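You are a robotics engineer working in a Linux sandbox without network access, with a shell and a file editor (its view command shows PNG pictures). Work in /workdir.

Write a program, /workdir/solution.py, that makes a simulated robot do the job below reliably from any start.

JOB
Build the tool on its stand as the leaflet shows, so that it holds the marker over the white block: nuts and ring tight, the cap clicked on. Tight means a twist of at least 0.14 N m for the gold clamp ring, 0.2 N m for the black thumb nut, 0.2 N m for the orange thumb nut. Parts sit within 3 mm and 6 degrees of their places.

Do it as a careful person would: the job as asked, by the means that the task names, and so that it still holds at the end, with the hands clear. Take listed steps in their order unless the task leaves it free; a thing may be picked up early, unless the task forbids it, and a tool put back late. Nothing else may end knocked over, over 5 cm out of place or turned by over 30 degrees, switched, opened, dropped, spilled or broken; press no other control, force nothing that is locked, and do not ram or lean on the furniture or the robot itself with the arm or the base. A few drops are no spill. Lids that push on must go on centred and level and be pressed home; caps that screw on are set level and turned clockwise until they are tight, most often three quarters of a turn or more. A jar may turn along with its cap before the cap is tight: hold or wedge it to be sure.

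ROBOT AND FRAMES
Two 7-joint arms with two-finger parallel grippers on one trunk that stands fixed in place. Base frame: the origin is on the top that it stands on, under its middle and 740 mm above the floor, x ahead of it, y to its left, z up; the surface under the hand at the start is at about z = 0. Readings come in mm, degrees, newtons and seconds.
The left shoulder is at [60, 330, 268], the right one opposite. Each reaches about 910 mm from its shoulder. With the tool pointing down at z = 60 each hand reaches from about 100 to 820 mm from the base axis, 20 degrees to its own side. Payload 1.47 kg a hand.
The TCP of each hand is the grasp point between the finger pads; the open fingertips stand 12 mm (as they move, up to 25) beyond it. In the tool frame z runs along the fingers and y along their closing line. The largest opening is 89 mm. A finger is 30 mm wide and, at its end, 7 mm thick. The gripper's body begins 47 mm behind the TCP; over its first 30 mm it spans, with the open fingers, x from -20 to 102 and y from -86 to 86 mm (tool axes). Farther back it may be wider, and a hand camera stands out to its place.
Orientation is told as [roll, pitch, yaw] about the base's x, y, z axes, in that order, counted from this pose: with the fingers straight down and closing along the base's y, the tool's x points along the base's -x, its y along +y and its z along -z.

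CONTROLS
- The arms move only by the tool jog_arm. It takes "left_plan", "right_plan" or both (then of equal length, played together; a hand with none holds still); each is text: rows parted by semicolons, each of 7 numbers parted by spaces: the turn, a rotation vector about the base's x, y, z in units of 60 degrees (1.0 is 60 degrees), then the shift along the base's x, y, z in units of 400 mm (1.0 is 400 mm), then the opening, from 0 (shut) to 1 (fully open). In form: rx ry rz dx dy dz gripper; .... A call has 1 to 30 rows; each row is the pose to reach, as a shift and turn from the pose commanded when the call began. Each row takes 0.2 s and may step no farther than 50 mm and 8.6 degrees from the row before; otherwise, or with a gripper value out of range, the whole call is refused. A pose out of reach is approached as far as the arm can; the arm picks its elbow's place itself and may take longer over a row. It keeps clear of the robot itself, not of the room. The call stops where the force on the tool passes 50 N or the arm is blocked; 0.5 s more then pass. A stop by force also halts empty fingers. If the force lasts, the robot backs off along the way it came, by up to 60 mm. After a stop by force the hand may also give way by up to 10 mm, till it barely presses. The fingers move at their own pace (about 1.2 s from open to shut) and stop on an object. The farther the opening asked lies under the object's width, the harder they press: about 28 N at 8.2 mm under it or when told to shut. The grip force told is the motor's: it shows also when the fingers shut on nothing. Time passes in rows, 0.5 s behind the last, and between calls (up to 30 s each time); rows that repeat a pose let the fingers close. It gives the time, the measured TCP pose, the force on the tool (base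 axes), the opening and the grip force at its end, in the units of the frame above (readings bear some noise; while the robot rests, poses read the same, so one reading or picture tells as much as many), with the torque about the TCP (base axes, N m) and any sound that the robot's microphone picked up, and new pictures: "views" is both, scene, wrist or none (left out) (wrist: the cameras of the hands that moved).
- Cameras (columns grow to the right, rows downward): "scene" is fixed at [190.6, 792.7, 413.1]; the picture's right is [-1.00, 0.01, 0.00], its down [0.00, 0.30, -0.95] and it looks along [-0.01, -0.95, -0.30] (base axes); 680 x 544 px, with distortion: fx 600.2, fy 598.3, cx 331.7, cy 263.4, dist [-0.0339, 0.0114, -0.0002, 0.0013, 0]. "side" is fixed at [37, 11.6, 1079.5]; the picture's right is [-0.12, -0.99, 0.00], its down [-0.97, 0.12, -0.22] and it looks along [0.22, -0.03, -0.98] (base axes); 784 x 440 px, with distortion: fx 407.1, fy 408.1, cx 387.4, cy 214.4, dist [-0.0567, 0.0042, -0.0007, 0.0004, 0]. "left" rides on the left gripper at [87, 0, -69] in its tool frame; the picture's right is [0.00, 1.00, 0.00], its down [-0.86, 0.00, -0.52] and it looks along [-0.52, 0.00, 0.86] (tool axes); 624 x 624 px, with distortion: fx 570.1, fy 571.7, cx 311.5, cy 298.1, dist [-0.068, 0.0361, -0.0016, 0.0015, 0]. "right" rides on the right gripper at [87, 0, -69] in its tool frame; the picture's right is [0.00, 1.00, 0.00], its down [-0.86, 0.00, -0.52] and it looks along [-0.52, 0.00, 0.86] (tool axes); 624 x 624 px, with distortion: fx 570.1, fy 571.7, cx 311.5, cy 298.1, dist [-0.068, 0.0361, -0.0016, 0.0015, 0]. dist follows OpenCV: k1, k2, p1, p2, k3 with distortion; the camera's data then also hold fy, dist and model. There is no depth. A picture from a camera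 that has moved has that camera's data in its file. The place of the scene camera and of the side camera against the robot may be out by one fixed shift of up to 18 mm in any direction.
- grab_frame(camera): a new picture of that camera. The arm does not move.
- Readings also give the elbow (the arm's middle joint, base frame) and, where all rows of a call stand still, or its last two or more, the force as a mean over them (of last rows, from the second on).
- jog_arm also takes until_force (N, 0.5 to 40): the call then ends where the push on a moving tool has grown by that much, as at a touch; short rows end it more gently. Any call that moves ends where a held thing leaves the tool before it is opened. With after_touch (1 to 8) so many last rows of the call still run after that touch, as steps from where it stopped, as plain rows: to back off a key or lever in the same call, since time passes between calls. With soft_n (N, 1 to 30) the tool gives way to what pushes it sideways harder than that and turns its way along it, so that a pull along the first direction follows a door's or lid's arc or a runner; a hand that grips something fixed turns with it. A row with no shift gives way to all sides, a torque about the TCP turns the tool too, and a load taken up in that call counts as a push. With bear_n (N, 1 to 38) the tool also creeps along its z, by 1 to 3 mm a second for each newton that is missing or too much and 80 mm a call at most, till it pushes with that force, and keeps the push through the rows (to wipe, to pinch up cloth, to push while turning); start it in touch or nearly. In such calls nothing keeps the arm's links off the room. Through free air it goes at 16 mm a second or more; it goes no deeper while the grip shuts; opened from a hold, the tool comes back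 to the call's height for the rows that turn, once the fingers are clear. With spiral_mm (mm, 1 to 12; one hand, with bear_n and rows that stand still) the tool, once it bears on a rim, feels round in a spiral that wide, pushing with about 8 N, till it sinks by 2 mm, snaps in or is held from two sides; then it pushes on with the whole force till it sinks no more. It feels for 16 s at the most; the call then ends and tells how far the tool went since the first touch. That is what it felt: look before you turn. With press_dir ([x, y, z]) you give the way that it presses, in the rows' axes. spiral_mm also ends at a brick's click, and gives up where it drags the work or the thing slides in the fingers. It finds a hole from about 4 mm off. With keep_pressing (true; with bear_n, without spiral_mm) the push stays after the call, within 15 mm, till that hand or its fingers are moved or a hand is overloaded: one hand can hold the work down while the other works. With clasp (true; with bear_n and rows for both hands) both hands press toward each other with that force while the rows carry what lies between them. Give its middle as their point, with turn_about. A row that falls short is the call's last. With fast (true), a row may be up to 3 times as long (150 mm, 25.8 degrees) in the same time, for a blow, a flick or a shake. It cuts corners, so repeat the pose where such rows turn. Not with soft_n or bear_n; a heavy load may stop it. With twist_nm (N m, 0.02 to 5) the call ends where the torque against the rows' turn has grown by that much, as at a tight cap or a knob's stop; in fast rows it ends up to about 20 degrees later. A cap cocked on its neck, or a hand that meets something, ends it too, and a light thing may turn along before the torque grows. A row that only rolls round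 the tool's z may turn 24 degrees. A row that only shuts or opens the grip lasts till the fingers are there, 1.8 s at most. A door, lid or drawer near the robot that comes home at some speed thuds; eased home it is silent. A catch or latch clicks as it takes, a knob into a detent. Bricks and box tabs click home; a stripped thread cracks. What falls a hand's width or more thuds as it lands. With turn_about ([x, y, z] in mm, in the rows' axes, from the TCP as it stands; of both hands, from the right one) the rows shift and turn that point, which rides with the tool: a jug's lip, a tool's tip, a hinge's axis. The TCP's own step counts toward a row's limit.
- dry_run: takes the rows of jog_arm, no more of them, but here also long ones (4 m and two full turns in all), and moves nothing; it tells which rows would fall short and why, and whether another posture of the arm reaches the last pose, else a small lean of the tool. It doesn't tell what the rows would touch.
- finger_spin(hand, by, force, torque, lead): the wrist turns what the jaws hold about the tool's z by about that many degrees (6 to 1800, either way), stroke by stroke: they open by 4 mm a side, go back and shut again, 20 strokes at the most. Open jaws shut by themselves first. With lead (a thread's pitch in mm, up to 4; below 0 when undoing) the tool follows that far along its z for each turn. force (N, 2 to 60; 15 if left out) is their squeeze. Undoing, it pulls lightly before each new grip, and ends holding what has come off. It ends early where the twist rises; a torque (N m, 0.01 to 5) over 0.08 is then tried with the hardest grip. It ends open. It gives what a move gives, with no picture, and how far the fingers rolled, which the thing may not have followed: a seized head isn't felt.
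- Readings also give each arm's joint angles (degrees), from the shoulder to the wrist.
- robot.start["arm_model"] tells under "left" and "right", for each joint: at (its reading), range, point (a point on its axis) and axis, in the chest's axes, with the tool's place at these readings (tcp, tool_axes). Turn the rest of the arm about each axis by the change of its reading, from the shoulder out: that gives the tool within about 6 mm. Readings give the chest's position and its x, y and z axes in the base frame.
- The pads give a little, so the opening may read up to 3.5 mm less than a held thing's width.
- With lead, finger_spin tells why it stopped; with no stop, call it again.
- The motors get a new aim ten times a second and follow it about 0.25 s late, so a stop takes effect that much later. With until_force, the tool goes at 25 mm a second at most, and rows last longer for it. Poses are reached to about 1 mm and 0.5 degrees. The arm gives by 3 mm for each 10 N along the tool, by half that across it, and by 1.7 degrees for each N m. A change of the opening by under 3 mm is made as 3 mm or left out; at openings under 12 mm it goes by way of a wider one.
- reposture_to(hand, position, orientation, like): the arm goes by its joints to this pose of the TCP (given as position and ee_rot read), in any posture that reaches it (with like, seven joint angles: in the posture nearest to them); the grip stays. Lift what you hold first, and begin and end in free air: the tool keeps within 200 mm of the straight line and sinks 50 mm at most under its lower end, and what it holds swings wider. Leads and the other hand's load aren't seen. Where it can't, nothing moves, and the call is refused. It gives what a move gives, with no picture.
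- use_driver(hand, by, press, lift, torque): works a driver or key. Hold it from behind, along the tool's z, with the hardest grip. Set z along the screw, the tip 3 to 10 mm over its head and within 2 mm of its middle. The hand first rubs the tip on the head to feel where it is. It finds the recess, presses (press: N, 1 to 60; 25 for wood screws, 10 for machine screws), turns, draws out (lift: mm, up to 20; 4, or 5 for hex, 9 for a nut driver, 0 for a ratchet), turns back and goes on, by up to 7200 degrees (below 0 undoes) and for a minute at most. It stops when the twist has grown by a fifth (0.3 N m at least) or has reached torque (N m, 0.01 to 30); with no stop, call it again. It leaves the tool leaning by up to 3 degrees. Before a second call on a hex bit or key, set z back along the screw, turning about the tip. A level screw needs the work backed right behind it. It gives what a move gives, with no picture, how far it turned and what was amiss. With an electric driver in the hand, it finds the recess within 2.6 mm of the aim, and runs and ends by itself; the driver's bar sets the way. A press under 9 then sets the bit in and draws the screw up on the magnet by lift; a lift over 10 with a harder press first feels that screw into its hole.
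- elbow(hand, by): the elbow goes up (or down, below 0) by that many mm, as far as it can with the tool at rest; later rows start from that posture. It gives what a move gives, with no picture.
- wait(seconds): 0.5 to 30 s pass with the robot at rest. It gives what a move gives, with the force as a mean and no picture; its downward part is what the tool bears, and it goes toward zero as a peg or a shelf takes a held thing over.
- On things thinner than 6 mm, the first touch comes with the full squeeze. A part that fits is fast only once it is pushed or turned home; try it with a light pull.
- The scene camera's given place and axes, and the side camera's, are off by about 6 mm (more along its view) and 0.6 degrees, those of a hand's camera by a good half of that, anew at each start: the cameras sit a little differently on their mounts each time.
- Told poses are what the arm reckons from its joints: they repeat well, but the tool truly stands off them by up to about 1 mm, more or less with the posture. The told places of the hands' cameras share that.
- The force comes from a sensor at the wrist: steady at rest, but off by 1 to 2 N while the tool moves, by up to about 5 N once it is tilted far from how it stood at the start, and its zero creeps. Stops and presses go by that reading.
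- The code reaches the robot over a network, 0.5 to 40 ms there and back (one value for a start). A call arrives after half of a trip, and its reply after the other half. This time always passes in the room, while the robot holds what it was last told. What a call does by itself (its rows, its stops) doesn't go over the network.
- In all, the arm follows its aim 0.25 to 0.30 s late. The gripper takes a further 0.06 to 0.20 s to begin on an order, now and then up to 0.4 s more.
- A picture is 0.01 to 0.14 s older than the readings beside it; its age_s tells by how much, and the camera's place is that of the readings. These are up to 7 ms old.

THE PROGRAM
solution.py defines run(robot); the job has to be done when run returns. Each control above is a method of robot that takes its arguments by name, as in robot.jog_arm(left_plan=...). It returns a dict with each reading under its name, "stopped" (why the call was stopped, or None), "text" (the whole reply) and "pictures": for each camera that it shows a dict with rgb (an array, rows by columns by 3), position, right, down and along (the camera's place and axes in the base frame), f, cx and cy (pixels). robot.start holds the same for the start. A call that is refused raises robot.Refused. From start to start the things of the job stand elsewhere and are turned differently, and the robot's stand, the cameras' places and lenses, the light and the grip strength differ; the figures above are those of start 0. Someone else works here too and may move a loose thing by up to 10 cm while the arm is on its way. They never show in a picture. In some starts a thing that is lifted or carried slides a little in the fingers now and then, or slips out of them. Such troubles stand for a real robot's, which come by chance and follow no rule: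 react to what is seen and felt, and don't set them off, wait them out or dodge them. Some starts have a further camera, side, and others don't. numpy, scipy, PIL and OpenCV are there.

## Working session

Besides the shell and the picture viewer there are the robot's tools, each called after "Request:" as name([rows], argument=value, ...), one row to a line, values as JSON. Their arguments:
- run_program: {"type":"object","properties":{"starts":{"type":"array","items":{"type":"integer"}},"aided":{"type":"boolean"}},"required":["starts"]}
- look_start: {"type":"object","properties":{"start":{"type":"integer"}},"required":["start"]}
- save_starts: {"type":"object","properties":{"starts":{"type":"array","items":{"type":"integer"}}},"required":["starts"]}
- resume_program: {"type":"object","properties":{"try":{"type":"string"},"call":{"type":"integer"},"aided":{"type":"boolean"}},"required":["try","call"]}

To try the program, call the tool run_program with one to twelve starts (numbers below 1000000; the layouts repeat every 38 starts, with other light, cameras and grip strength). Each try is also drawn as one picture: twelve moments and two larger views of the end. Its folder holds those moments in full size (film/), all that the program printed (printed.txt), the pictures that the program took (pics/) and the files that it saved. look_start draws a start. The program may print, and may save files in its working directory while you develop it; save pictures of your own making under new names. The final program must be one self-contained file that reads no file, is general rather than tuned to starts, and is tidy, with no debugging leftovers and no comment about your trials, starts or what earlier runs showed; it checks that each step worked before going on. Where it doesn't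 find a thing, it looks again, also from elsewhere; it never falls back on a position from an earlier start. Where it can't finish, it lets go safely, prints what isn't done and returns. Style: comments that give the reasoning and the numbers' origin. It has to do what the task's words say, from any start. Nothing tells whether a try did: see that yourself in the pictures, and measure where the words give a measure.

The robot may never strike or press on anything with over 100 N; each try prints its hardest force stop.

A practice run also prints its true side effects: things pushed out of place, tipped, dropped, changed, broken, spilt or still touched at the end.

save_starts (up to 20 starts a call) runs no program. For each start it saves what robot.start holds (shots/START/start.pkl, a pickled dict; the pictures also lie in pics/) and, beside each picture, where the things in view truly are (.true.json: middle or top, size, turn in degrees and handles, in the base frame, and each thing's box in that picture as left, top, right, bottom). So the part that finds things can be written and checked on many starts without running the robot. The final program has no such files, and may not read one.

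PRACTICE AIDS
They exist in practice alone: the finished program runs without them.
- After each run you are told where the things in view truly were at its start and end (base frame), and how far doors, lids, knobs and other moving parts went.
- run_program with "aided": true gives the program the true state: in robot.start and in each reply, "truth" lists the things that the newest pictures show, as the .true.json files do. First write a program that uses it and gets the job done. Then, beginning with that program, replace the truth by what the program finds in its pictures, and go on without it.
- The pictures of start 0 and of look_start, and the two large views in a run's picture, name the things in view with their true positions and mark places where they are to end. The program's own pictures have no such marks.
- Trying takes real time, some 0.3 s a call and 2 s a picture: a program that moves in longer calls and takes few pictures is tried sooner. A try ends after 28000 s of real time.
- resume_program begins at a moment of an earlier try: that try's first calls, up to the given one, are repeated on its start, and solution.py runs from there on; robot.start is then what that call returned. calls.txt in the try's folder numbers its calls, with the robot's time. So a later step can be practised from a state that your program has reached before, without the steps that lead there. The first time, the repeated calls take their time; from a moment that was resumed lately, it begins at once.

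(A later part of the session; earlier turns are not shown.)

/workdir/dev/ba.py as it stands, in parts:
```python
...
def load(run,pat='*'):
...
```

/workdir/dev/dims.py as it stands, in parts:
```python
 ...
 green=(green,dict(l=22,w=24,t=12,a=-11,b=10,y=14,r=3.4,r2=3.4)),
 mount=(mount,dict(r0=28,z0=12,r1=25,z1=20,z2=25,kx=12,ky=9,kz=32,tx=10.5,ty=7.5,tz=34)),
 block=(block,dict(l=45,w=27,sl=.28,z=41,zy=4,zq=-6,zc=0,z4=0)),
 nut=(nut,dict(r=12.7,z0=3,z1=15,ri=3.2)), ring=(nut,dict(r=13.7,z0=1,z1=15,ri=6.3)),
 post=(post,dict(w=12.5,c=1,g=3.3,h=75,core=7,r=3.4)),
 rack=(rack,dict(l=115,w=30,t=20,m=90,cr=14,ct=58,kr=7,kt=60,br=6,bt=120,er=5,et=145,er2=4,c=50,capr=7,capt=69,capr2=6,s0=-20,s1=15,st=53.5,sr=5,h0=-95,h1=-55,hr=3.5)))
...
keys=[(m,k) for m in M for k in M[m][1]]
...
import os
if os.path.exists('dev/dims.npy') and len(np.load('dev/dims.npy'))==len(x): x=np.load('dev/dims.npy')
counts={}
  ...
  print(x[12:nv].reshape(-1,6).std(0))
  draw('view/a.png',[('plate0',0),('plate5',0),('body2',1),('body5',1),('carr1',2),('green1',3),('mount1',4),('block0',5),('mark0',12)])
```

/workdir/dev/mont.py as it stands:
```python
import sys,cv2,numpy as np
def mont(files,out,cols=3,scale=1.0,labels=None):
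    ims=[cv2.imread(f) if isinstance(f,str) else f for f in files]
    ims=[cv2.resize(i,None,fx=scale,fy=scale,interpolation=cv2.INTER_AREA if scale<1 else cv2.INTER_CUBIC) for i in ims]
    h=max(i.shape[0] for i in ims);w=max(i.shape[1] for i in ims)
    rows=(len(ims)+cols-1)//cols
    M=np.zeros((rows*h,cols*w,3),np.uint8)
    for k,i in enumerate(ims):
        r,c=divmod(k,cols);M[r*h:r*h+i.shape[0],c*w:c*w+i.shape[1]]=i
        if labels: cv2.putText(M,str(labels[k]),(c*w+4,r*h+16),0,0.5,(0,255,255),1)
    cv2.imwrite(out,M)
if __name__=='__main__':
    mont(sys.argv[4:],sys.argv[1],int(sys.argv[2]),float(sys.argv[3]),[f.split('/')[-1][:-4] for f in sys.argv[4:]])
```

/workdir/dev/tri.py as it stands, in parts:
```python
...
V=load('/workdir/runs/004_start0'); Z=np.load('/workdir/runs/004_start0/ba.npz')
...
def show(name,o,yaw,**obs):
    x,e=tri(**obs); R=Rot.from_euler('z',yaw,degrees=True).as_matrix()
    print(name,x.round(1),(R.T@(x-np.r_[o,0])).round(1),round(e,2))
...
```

View /workdir/view/a.png

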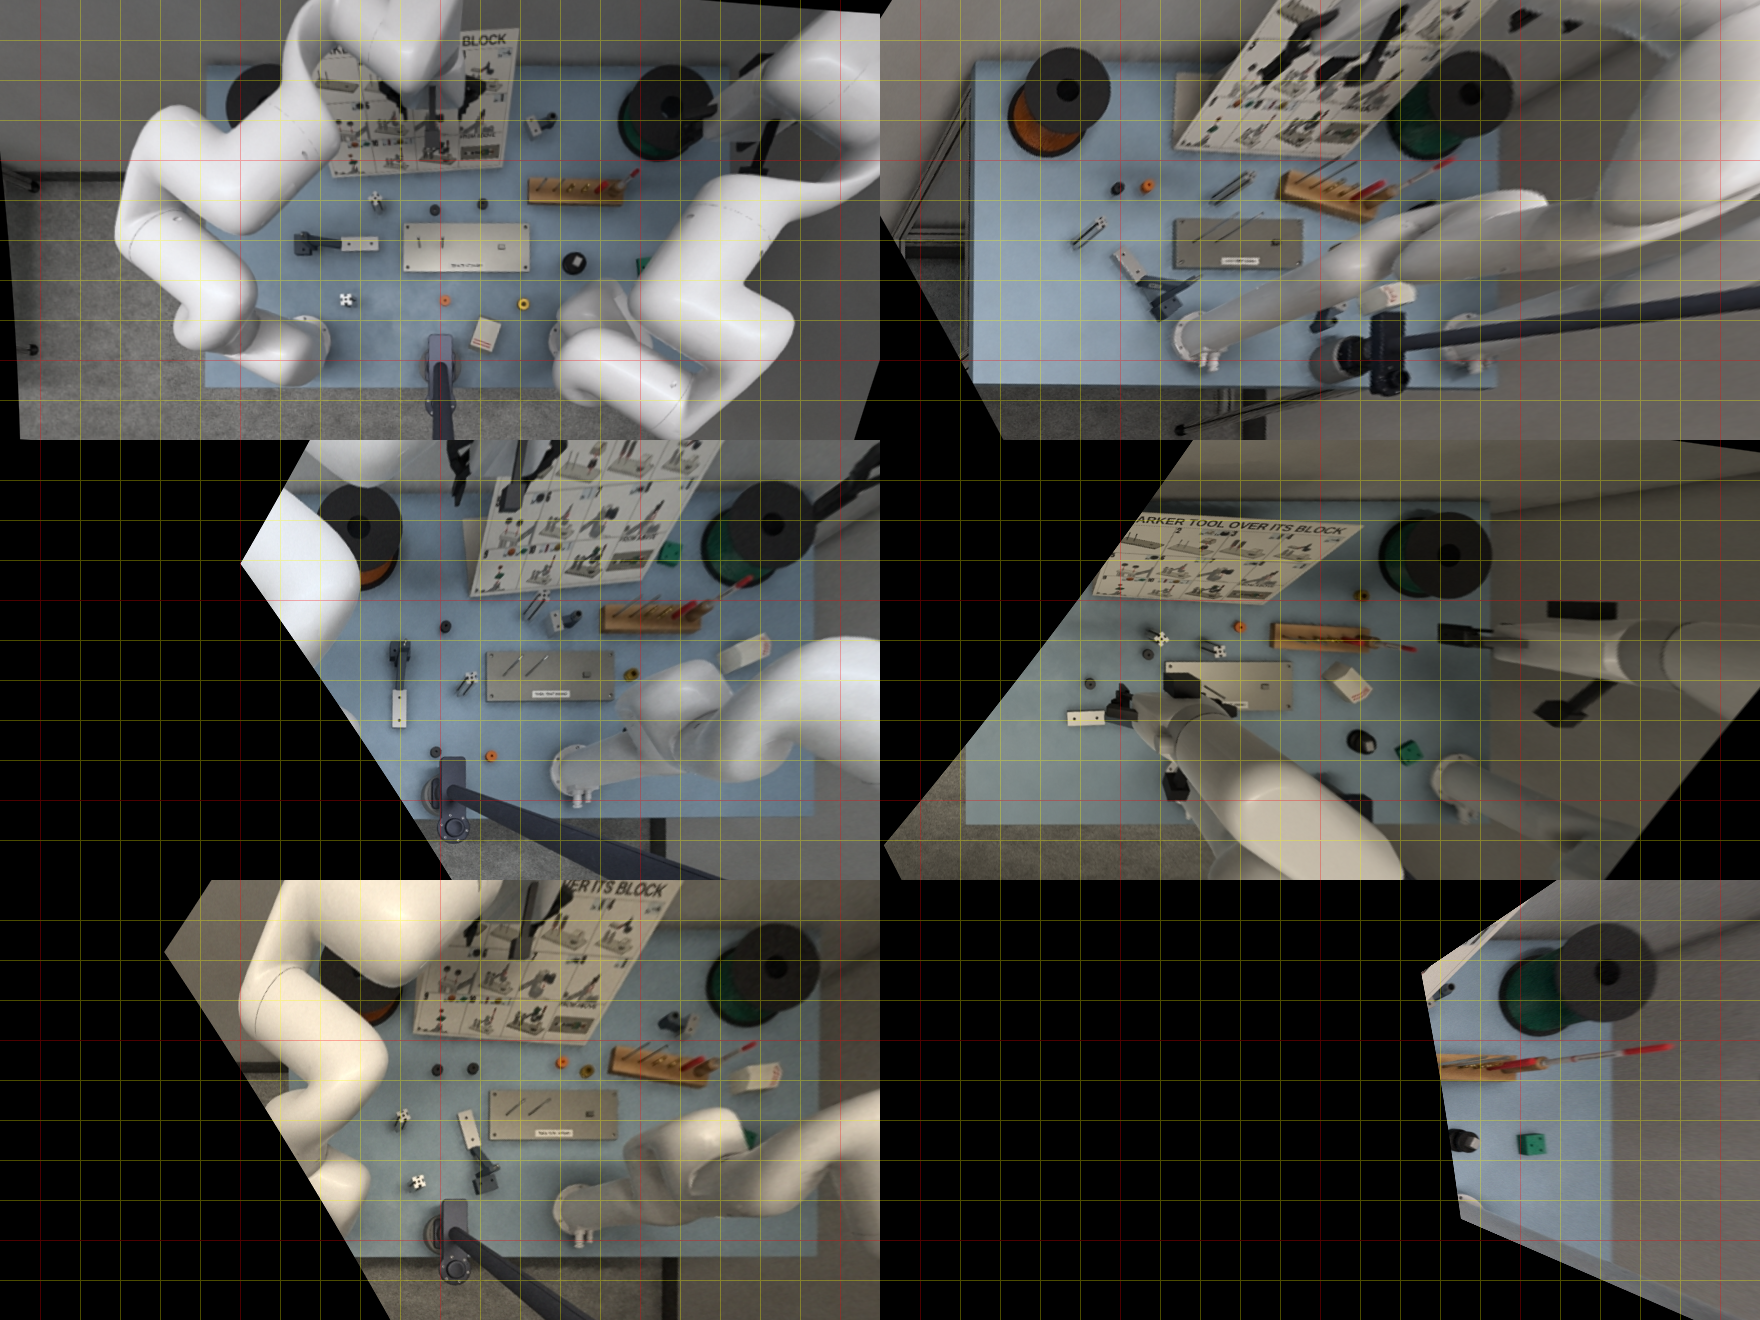

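```bash
cd /workdir; cat > dev/leaf.py <<'E'
import sys; sys.path.insert(0,'/workdir/dev')
import tri
from tri import *
x=np.load('dev/dims.npy'); V0=load('runs/004_start0')
V.update(load('runs/003_start0')); V0.update(load('runs/003_start0'))
for n,v in V0.items():
    e=x[6:12] if v['h']=='right' else x[:6]; V[n]['p']=v['p']+v['C']@e[:3]; V[n]['C']=v['C']@Rot.from_rotvec(e[3:],degrees=True).as_matrix()
o=(291,-65);y=-90
show('br',o,y,l0=(512,506),l6=(1680,507),plate0=(443,87),plate5=(843,785))
show('tr',o,y,l3=(1683,26),l0=(533,83))
show('4 corner',o,y,l3=(1657,118),l0=(518,133))
show('8 corner',o,y,l3=(1656,546),l6=(1662,299),l0=(507,388))
show('bl',o,y,body2=(113,250),body3=(915,143),body5=(291,872))
show('foot',o,y,carr1=(963,96),carr2=(1729,175),rods0=(1361,805))
show('mastplate',(0,0),0,block0=(492,62),block1=(1080,183))
def on(n,u,v,z):
    w=V[n]; d=w['C']@np.r_[cv2.undistortPoints(np.array([[[623.-u%624,623.-v%624]]]),w['K'],w['dist'])[0,0],1]; return (w['p']+d*(z-w['p'][2])/d[2]).round()
print(on('block0',365,203,0),on('block0',275,155,0),on('block0',450,165,0))
for z in(100,120,140): print(z,on('block1',1080,183,z),on('block1',1165,92,z),on('block1',910,0,z),on('block1',995,15,z))
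for z in(60,70,80): print(z,on('body5',253,728,z),on('body5',135,730,z),on('body5',150,771,z))
print(on('body5',257,797,0),on('body5',130,851,0))
E
python3 dev/leaf.py
```

```text
br [ 491.6 -155.1    2.9] [ 90.1 200.6   2.9] 1.0
tr [ 641.2 -144.5  265.4] [ 79.5 350.2 265.4] 0.18
4 corner [ 622.2 -135.6  239.8] [ 70.6 331.2 239.8] 0.16
8 corner [ 537.3 -142.7   86.2] [ 77.7 246.3  86.2] 1.02
bl [463.9 265.2   4.8] [-330.2  172.9    4.8] 0.24
foot [ 680.  -113.5    2.3] [ 48.5 389.    2.3] 1.09
mastplate [ 73.1 -22.7  90.1] [ 73.1 -22.7  90.1] 0.65
[ 35. -35.   0.] [-20. -44.   0.] [47. 15. -0.]
100 [ 74. -26. 100.] [ 72.  28. 100.] [-32. -21. 100.] [ -2.  -0. 100.]
120 [ 75. -34. 120.] [ 73.  15. 120.] [-22. -29. 120.] [  6. -10. 120.]
140 [ 76. -42. 140.] [ 74.   3. 140.] [-12. -38. 140.] [ 13. -20. 140.]
60 [631. 303.  60.] [628. 407.  60.] [514. 367.  60.]
70 [591. 299.  70.] [588. 395.  70.] [483. 358.  70.]
80 [552. 295.  80.] [549. 383.  80.] [453. 349.  80.]
[621. 302.   0.] [508. 391.   0.]
```

```bash
cd /workdir; python3 - <<'E'
import sys; sys.path.insert(0,'dev')
from ba import load
from mont import mont
import cv2,numpy as np
V=load('runs/004_start0')
def crop(n,cx,cy,r): 
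    im=cv2.rotate(V[n]['rgb'][:,:,::-1],cv2.ROTATE_180); im=(255*(im/255.)**.55).astype(np.uint8)
    return cv2.resize(im[cy-r:cy+r,cx-r:cx+r],(460,460),interpolation=cv2.INTER_CUBIC)
mont([crop('mount1',317,355,100),crop('nut2',302,320,65),crop('ring1',312,405,60),crop('onut1',325,35,35),crop('mount1',195,70,35),crop('post0',305,311,85),crop('carr0',374,357,50),crop('rods0',280,230,90),crop('stud0',300,170,80),crop('peg1',312,312,70),crop('ring0',316,325,65),crop('body5',150,245,55)],'view/a.png',4)
E
```

```text
(no output)
```

View /workdir/view/a.png

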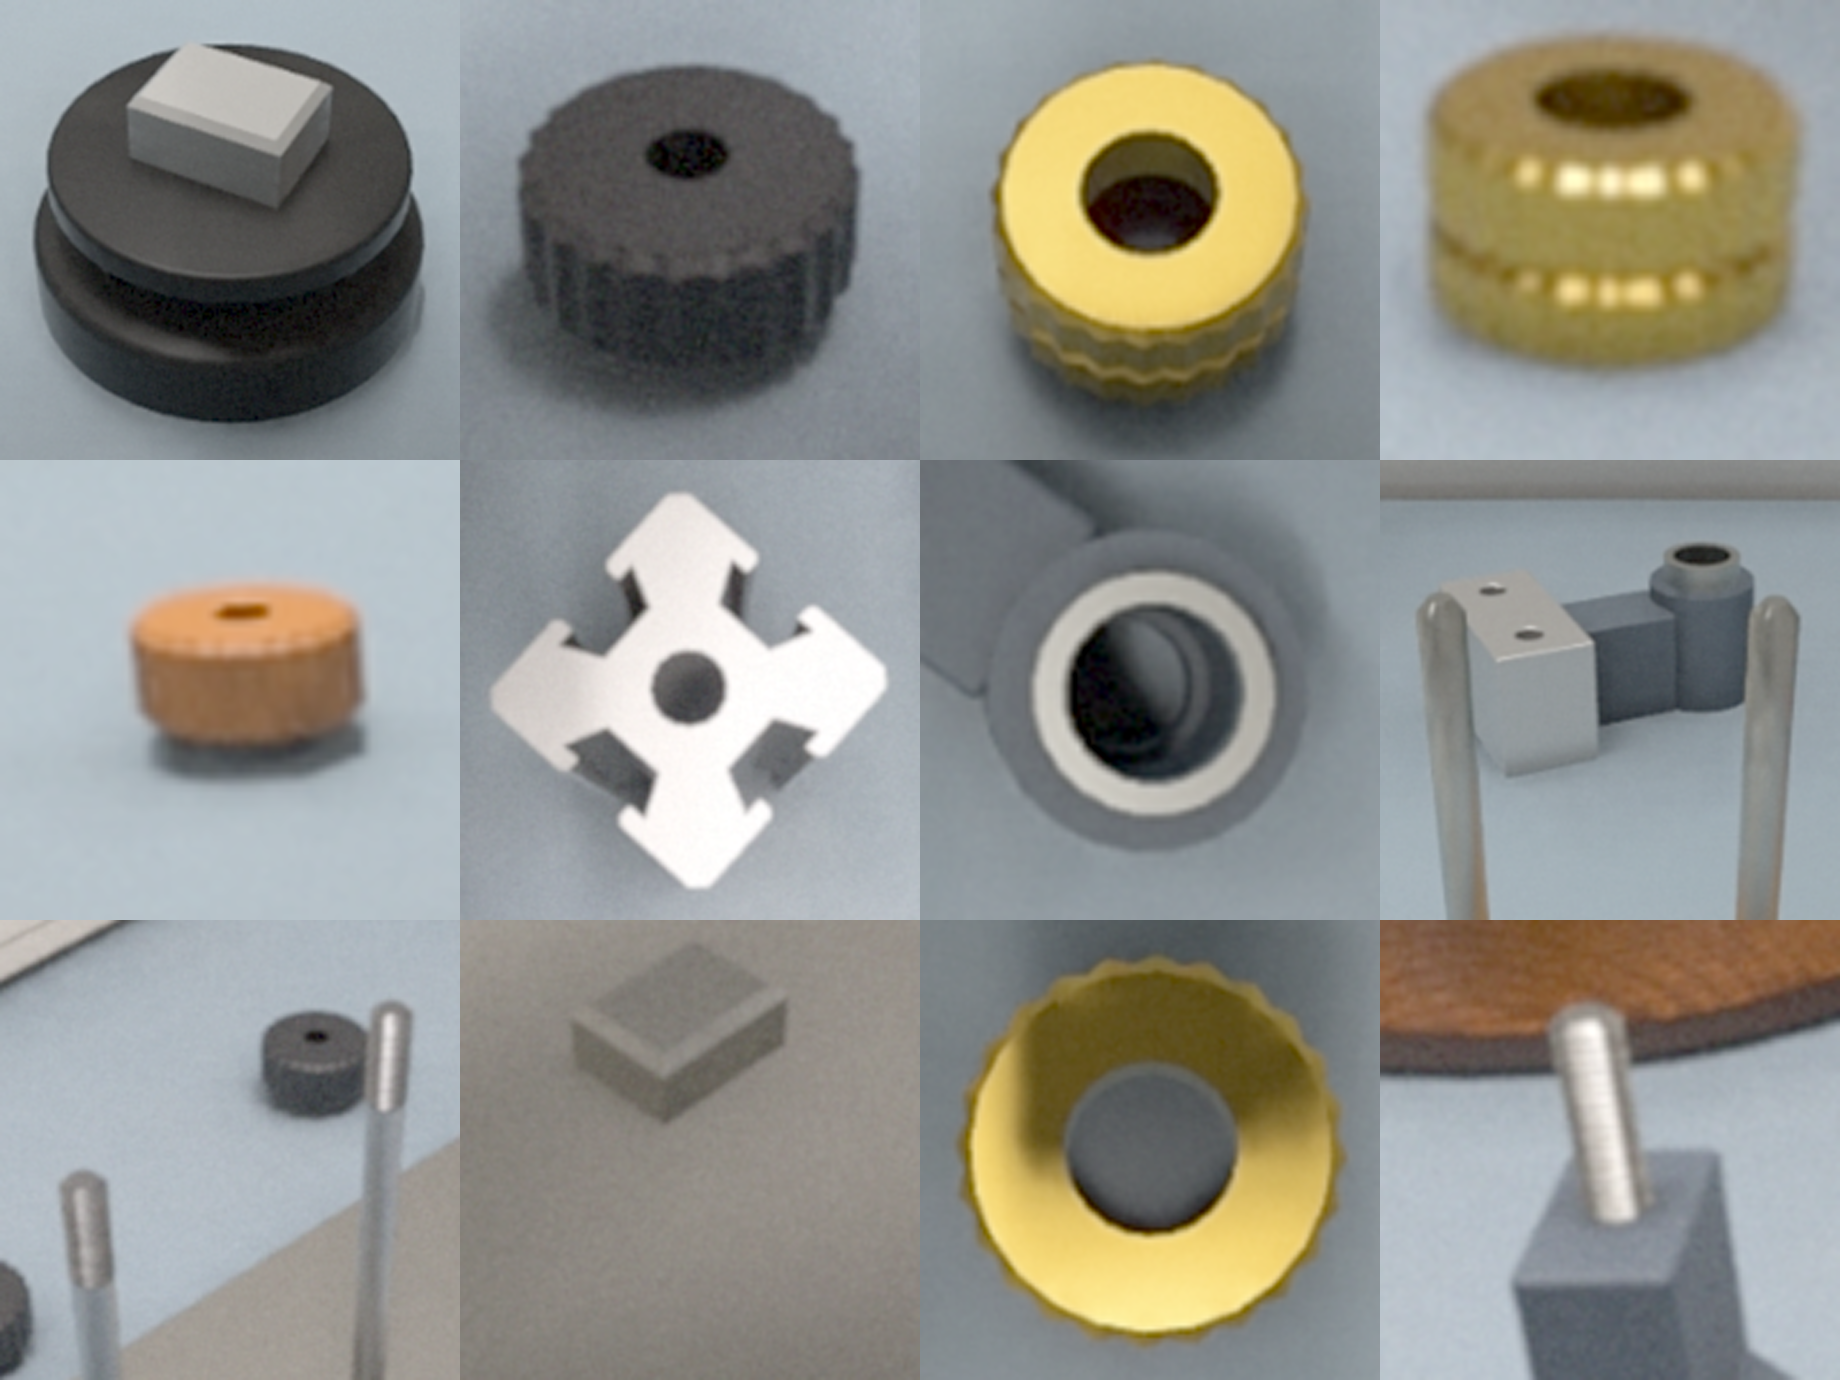

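```bash
cd /workdir; cp dev/dims.npy dev/dims_v1.npy; python3 - <<'E'
import re
s=open('dev/dims.py').read()
s=s.replace("dict(r0=28,z0=12,r1=25,z1=20,z2=25,kx=12,ky=9,kz=32,tx=10.5,ty=7.5,tz=34)","dict(r0=27.7,z0=10,r1=24.2,z1=22,z2=26,kx=11,ky=8,kz=33,tx=10,ty=7,tz=34)")
s=s.replace("dict(l=45,w=27,sl=.28,z=41,zy=4,zq=-6,zc=0,z4=0)","dict(l=45,w=27,sl=.26,z=41,zy=6,zq=-13,zc=-2,z4=7)")
s=s.replace("dict(w=12.5,c=1,g=3.3,h=75,core=7,r=3.4)","dict(w=12.3,c=1,g=3.3,h=75,core=7,r=3.2)")
s=s.replace("if os.path.exists('dev/dims.npy') and len(np.load('dev/dims.npy'))==len(x): x=np.load('dev/dims.npy')","""old=np.load('dev/dims_v1.npy')
for j in range(len(x)):
    if j<ni or keys[j-ni][0] not in('mount','block','post'): x[j]=old[j]
x[nv+12:nv+15]=(251.3,-329,-27)
""")
s=s.replace("[('plate0',0),('plate5',0),('body2',1),('body5',1),('carr1',2),('green1',3),('mount1',4),('block0',5),('mark0',12)]","[('mount1',4),('mount2',4),('block0',5),('ring1',5),('nut2',6),('ring1',9)]")
open('dev/dims.py','w').write(s)
E
python3 dev/dims.py 5 4 4 3 3 3 2 2 2 2 | tail -24
```

```text
('stand', 291, -65, -90) [290.95 -64.77 -89.93]
('body', 297, 252, 91) [297.05 252.06  91.16]
('carr', 591, -246, -66) [ 591.78 -248.19  -65.89]
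('green', 244, -509, -84) [ 243.41 -508.77  -83.97]
('mount', 251, -329, -27) [ 252.66 -329.14  -26.65]
('block', 76, -109, 161) [  77.02 -109.03  160.93]
('nut', 381, 13, 0) [3.8244e+02 1.2960e+01 1.0000e-02]
('nut', 397, -104, 0) [ 397.7  -104.18    0.  ]
('nut', 159, -12, 0) [160.3  -12.32   0.  ]
('ring', 151, -204, 0) [ 151.82 -204.1    -0.  ]
('post', 388, 150, -132) [ 388.21  150.08 -131.57]
('post', 155, 217, 3) [155.22 216.81   3.56]
('rack', 428.5, -332, -91) [ 426.92 -331.19  -91.14]
stand L=154.56 W=59.60 T=11.95 sx=144.06 sy=48.99 sr=4.47 l0=-45.00 l1=45.14 l2=-52.96 l3=-36.81 a=-115.13 b=-60.09 r=2.68 r2=2.88 r3=2.98 H=106.73 p=85.10 px=7.81 py=5.83 px2=8.16 py2=6.16 pz=17.96
body b1=-10.94 bw=16.84 bt=13.75 h0=-84.72 h1=-29.70 hr=3.31 f0=64.28 f1=101.20 fw=23.89 ft=23.73 rx=78.39 ry=14.02 rr=2.96 c0=50.65 cw=11.43 ct=88.71 sx=57.46 sr=2.97 st=107.68 sr2=2.00 z0=14.94 z1=69.40 th=22.71 sw=8.85
carr x1=-13.86 w=23.85 t=29.63 hx=-25.75 hy=14.00 hr=3.27 bx=23.38 aw=8.80 at=25.48 R=12.97 ht=29.89 r=9.43 top=36.01 ri=7.06
green l=22.00 w=24.01 t=11.91 a=-11.03 b=10.00 y=14.05 r=3.38 r2=3.35
mount r0=27.81 z0=9.87 r1=24.44 z1=22.10 z2=24.30 kx=11.06 ky=8.03 kz=33.23 tx=11.08 ty=8.09 tz=33.26
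block l=44.91 w=26.98 sl=0.25 z=39.63 zy=3.21 zq=-12.93 zc=0.38 z4=6.79
nut r=13.05 z0=1.09 z1=13.94 ri=2.97
ring r=12.99 z0=-0.25 z1=15.22 ri=6.16
post w=12.45 c=1.06 g=2.98 h=75.16 core=7.14 r=3.13
rack l=114.98 w=29.92 t=19.94 m=90.00 cr=13.89 ct=60.24 kr=6.84 kt=63.08 br=6.12 bt=118.18 er=5.12 et=145.15 er2=4.83 c=49.95 capr=7.49 capt=69.16 capr2=6.41 s0=-19.96 s1=15.07 st=50.19 sr=4.98 h0=-95.01 h1=-55.02 hr=3.66
[0.25884334 0.20476176 0.28670646 0.02725163 0.02033546 0.02404972]
```

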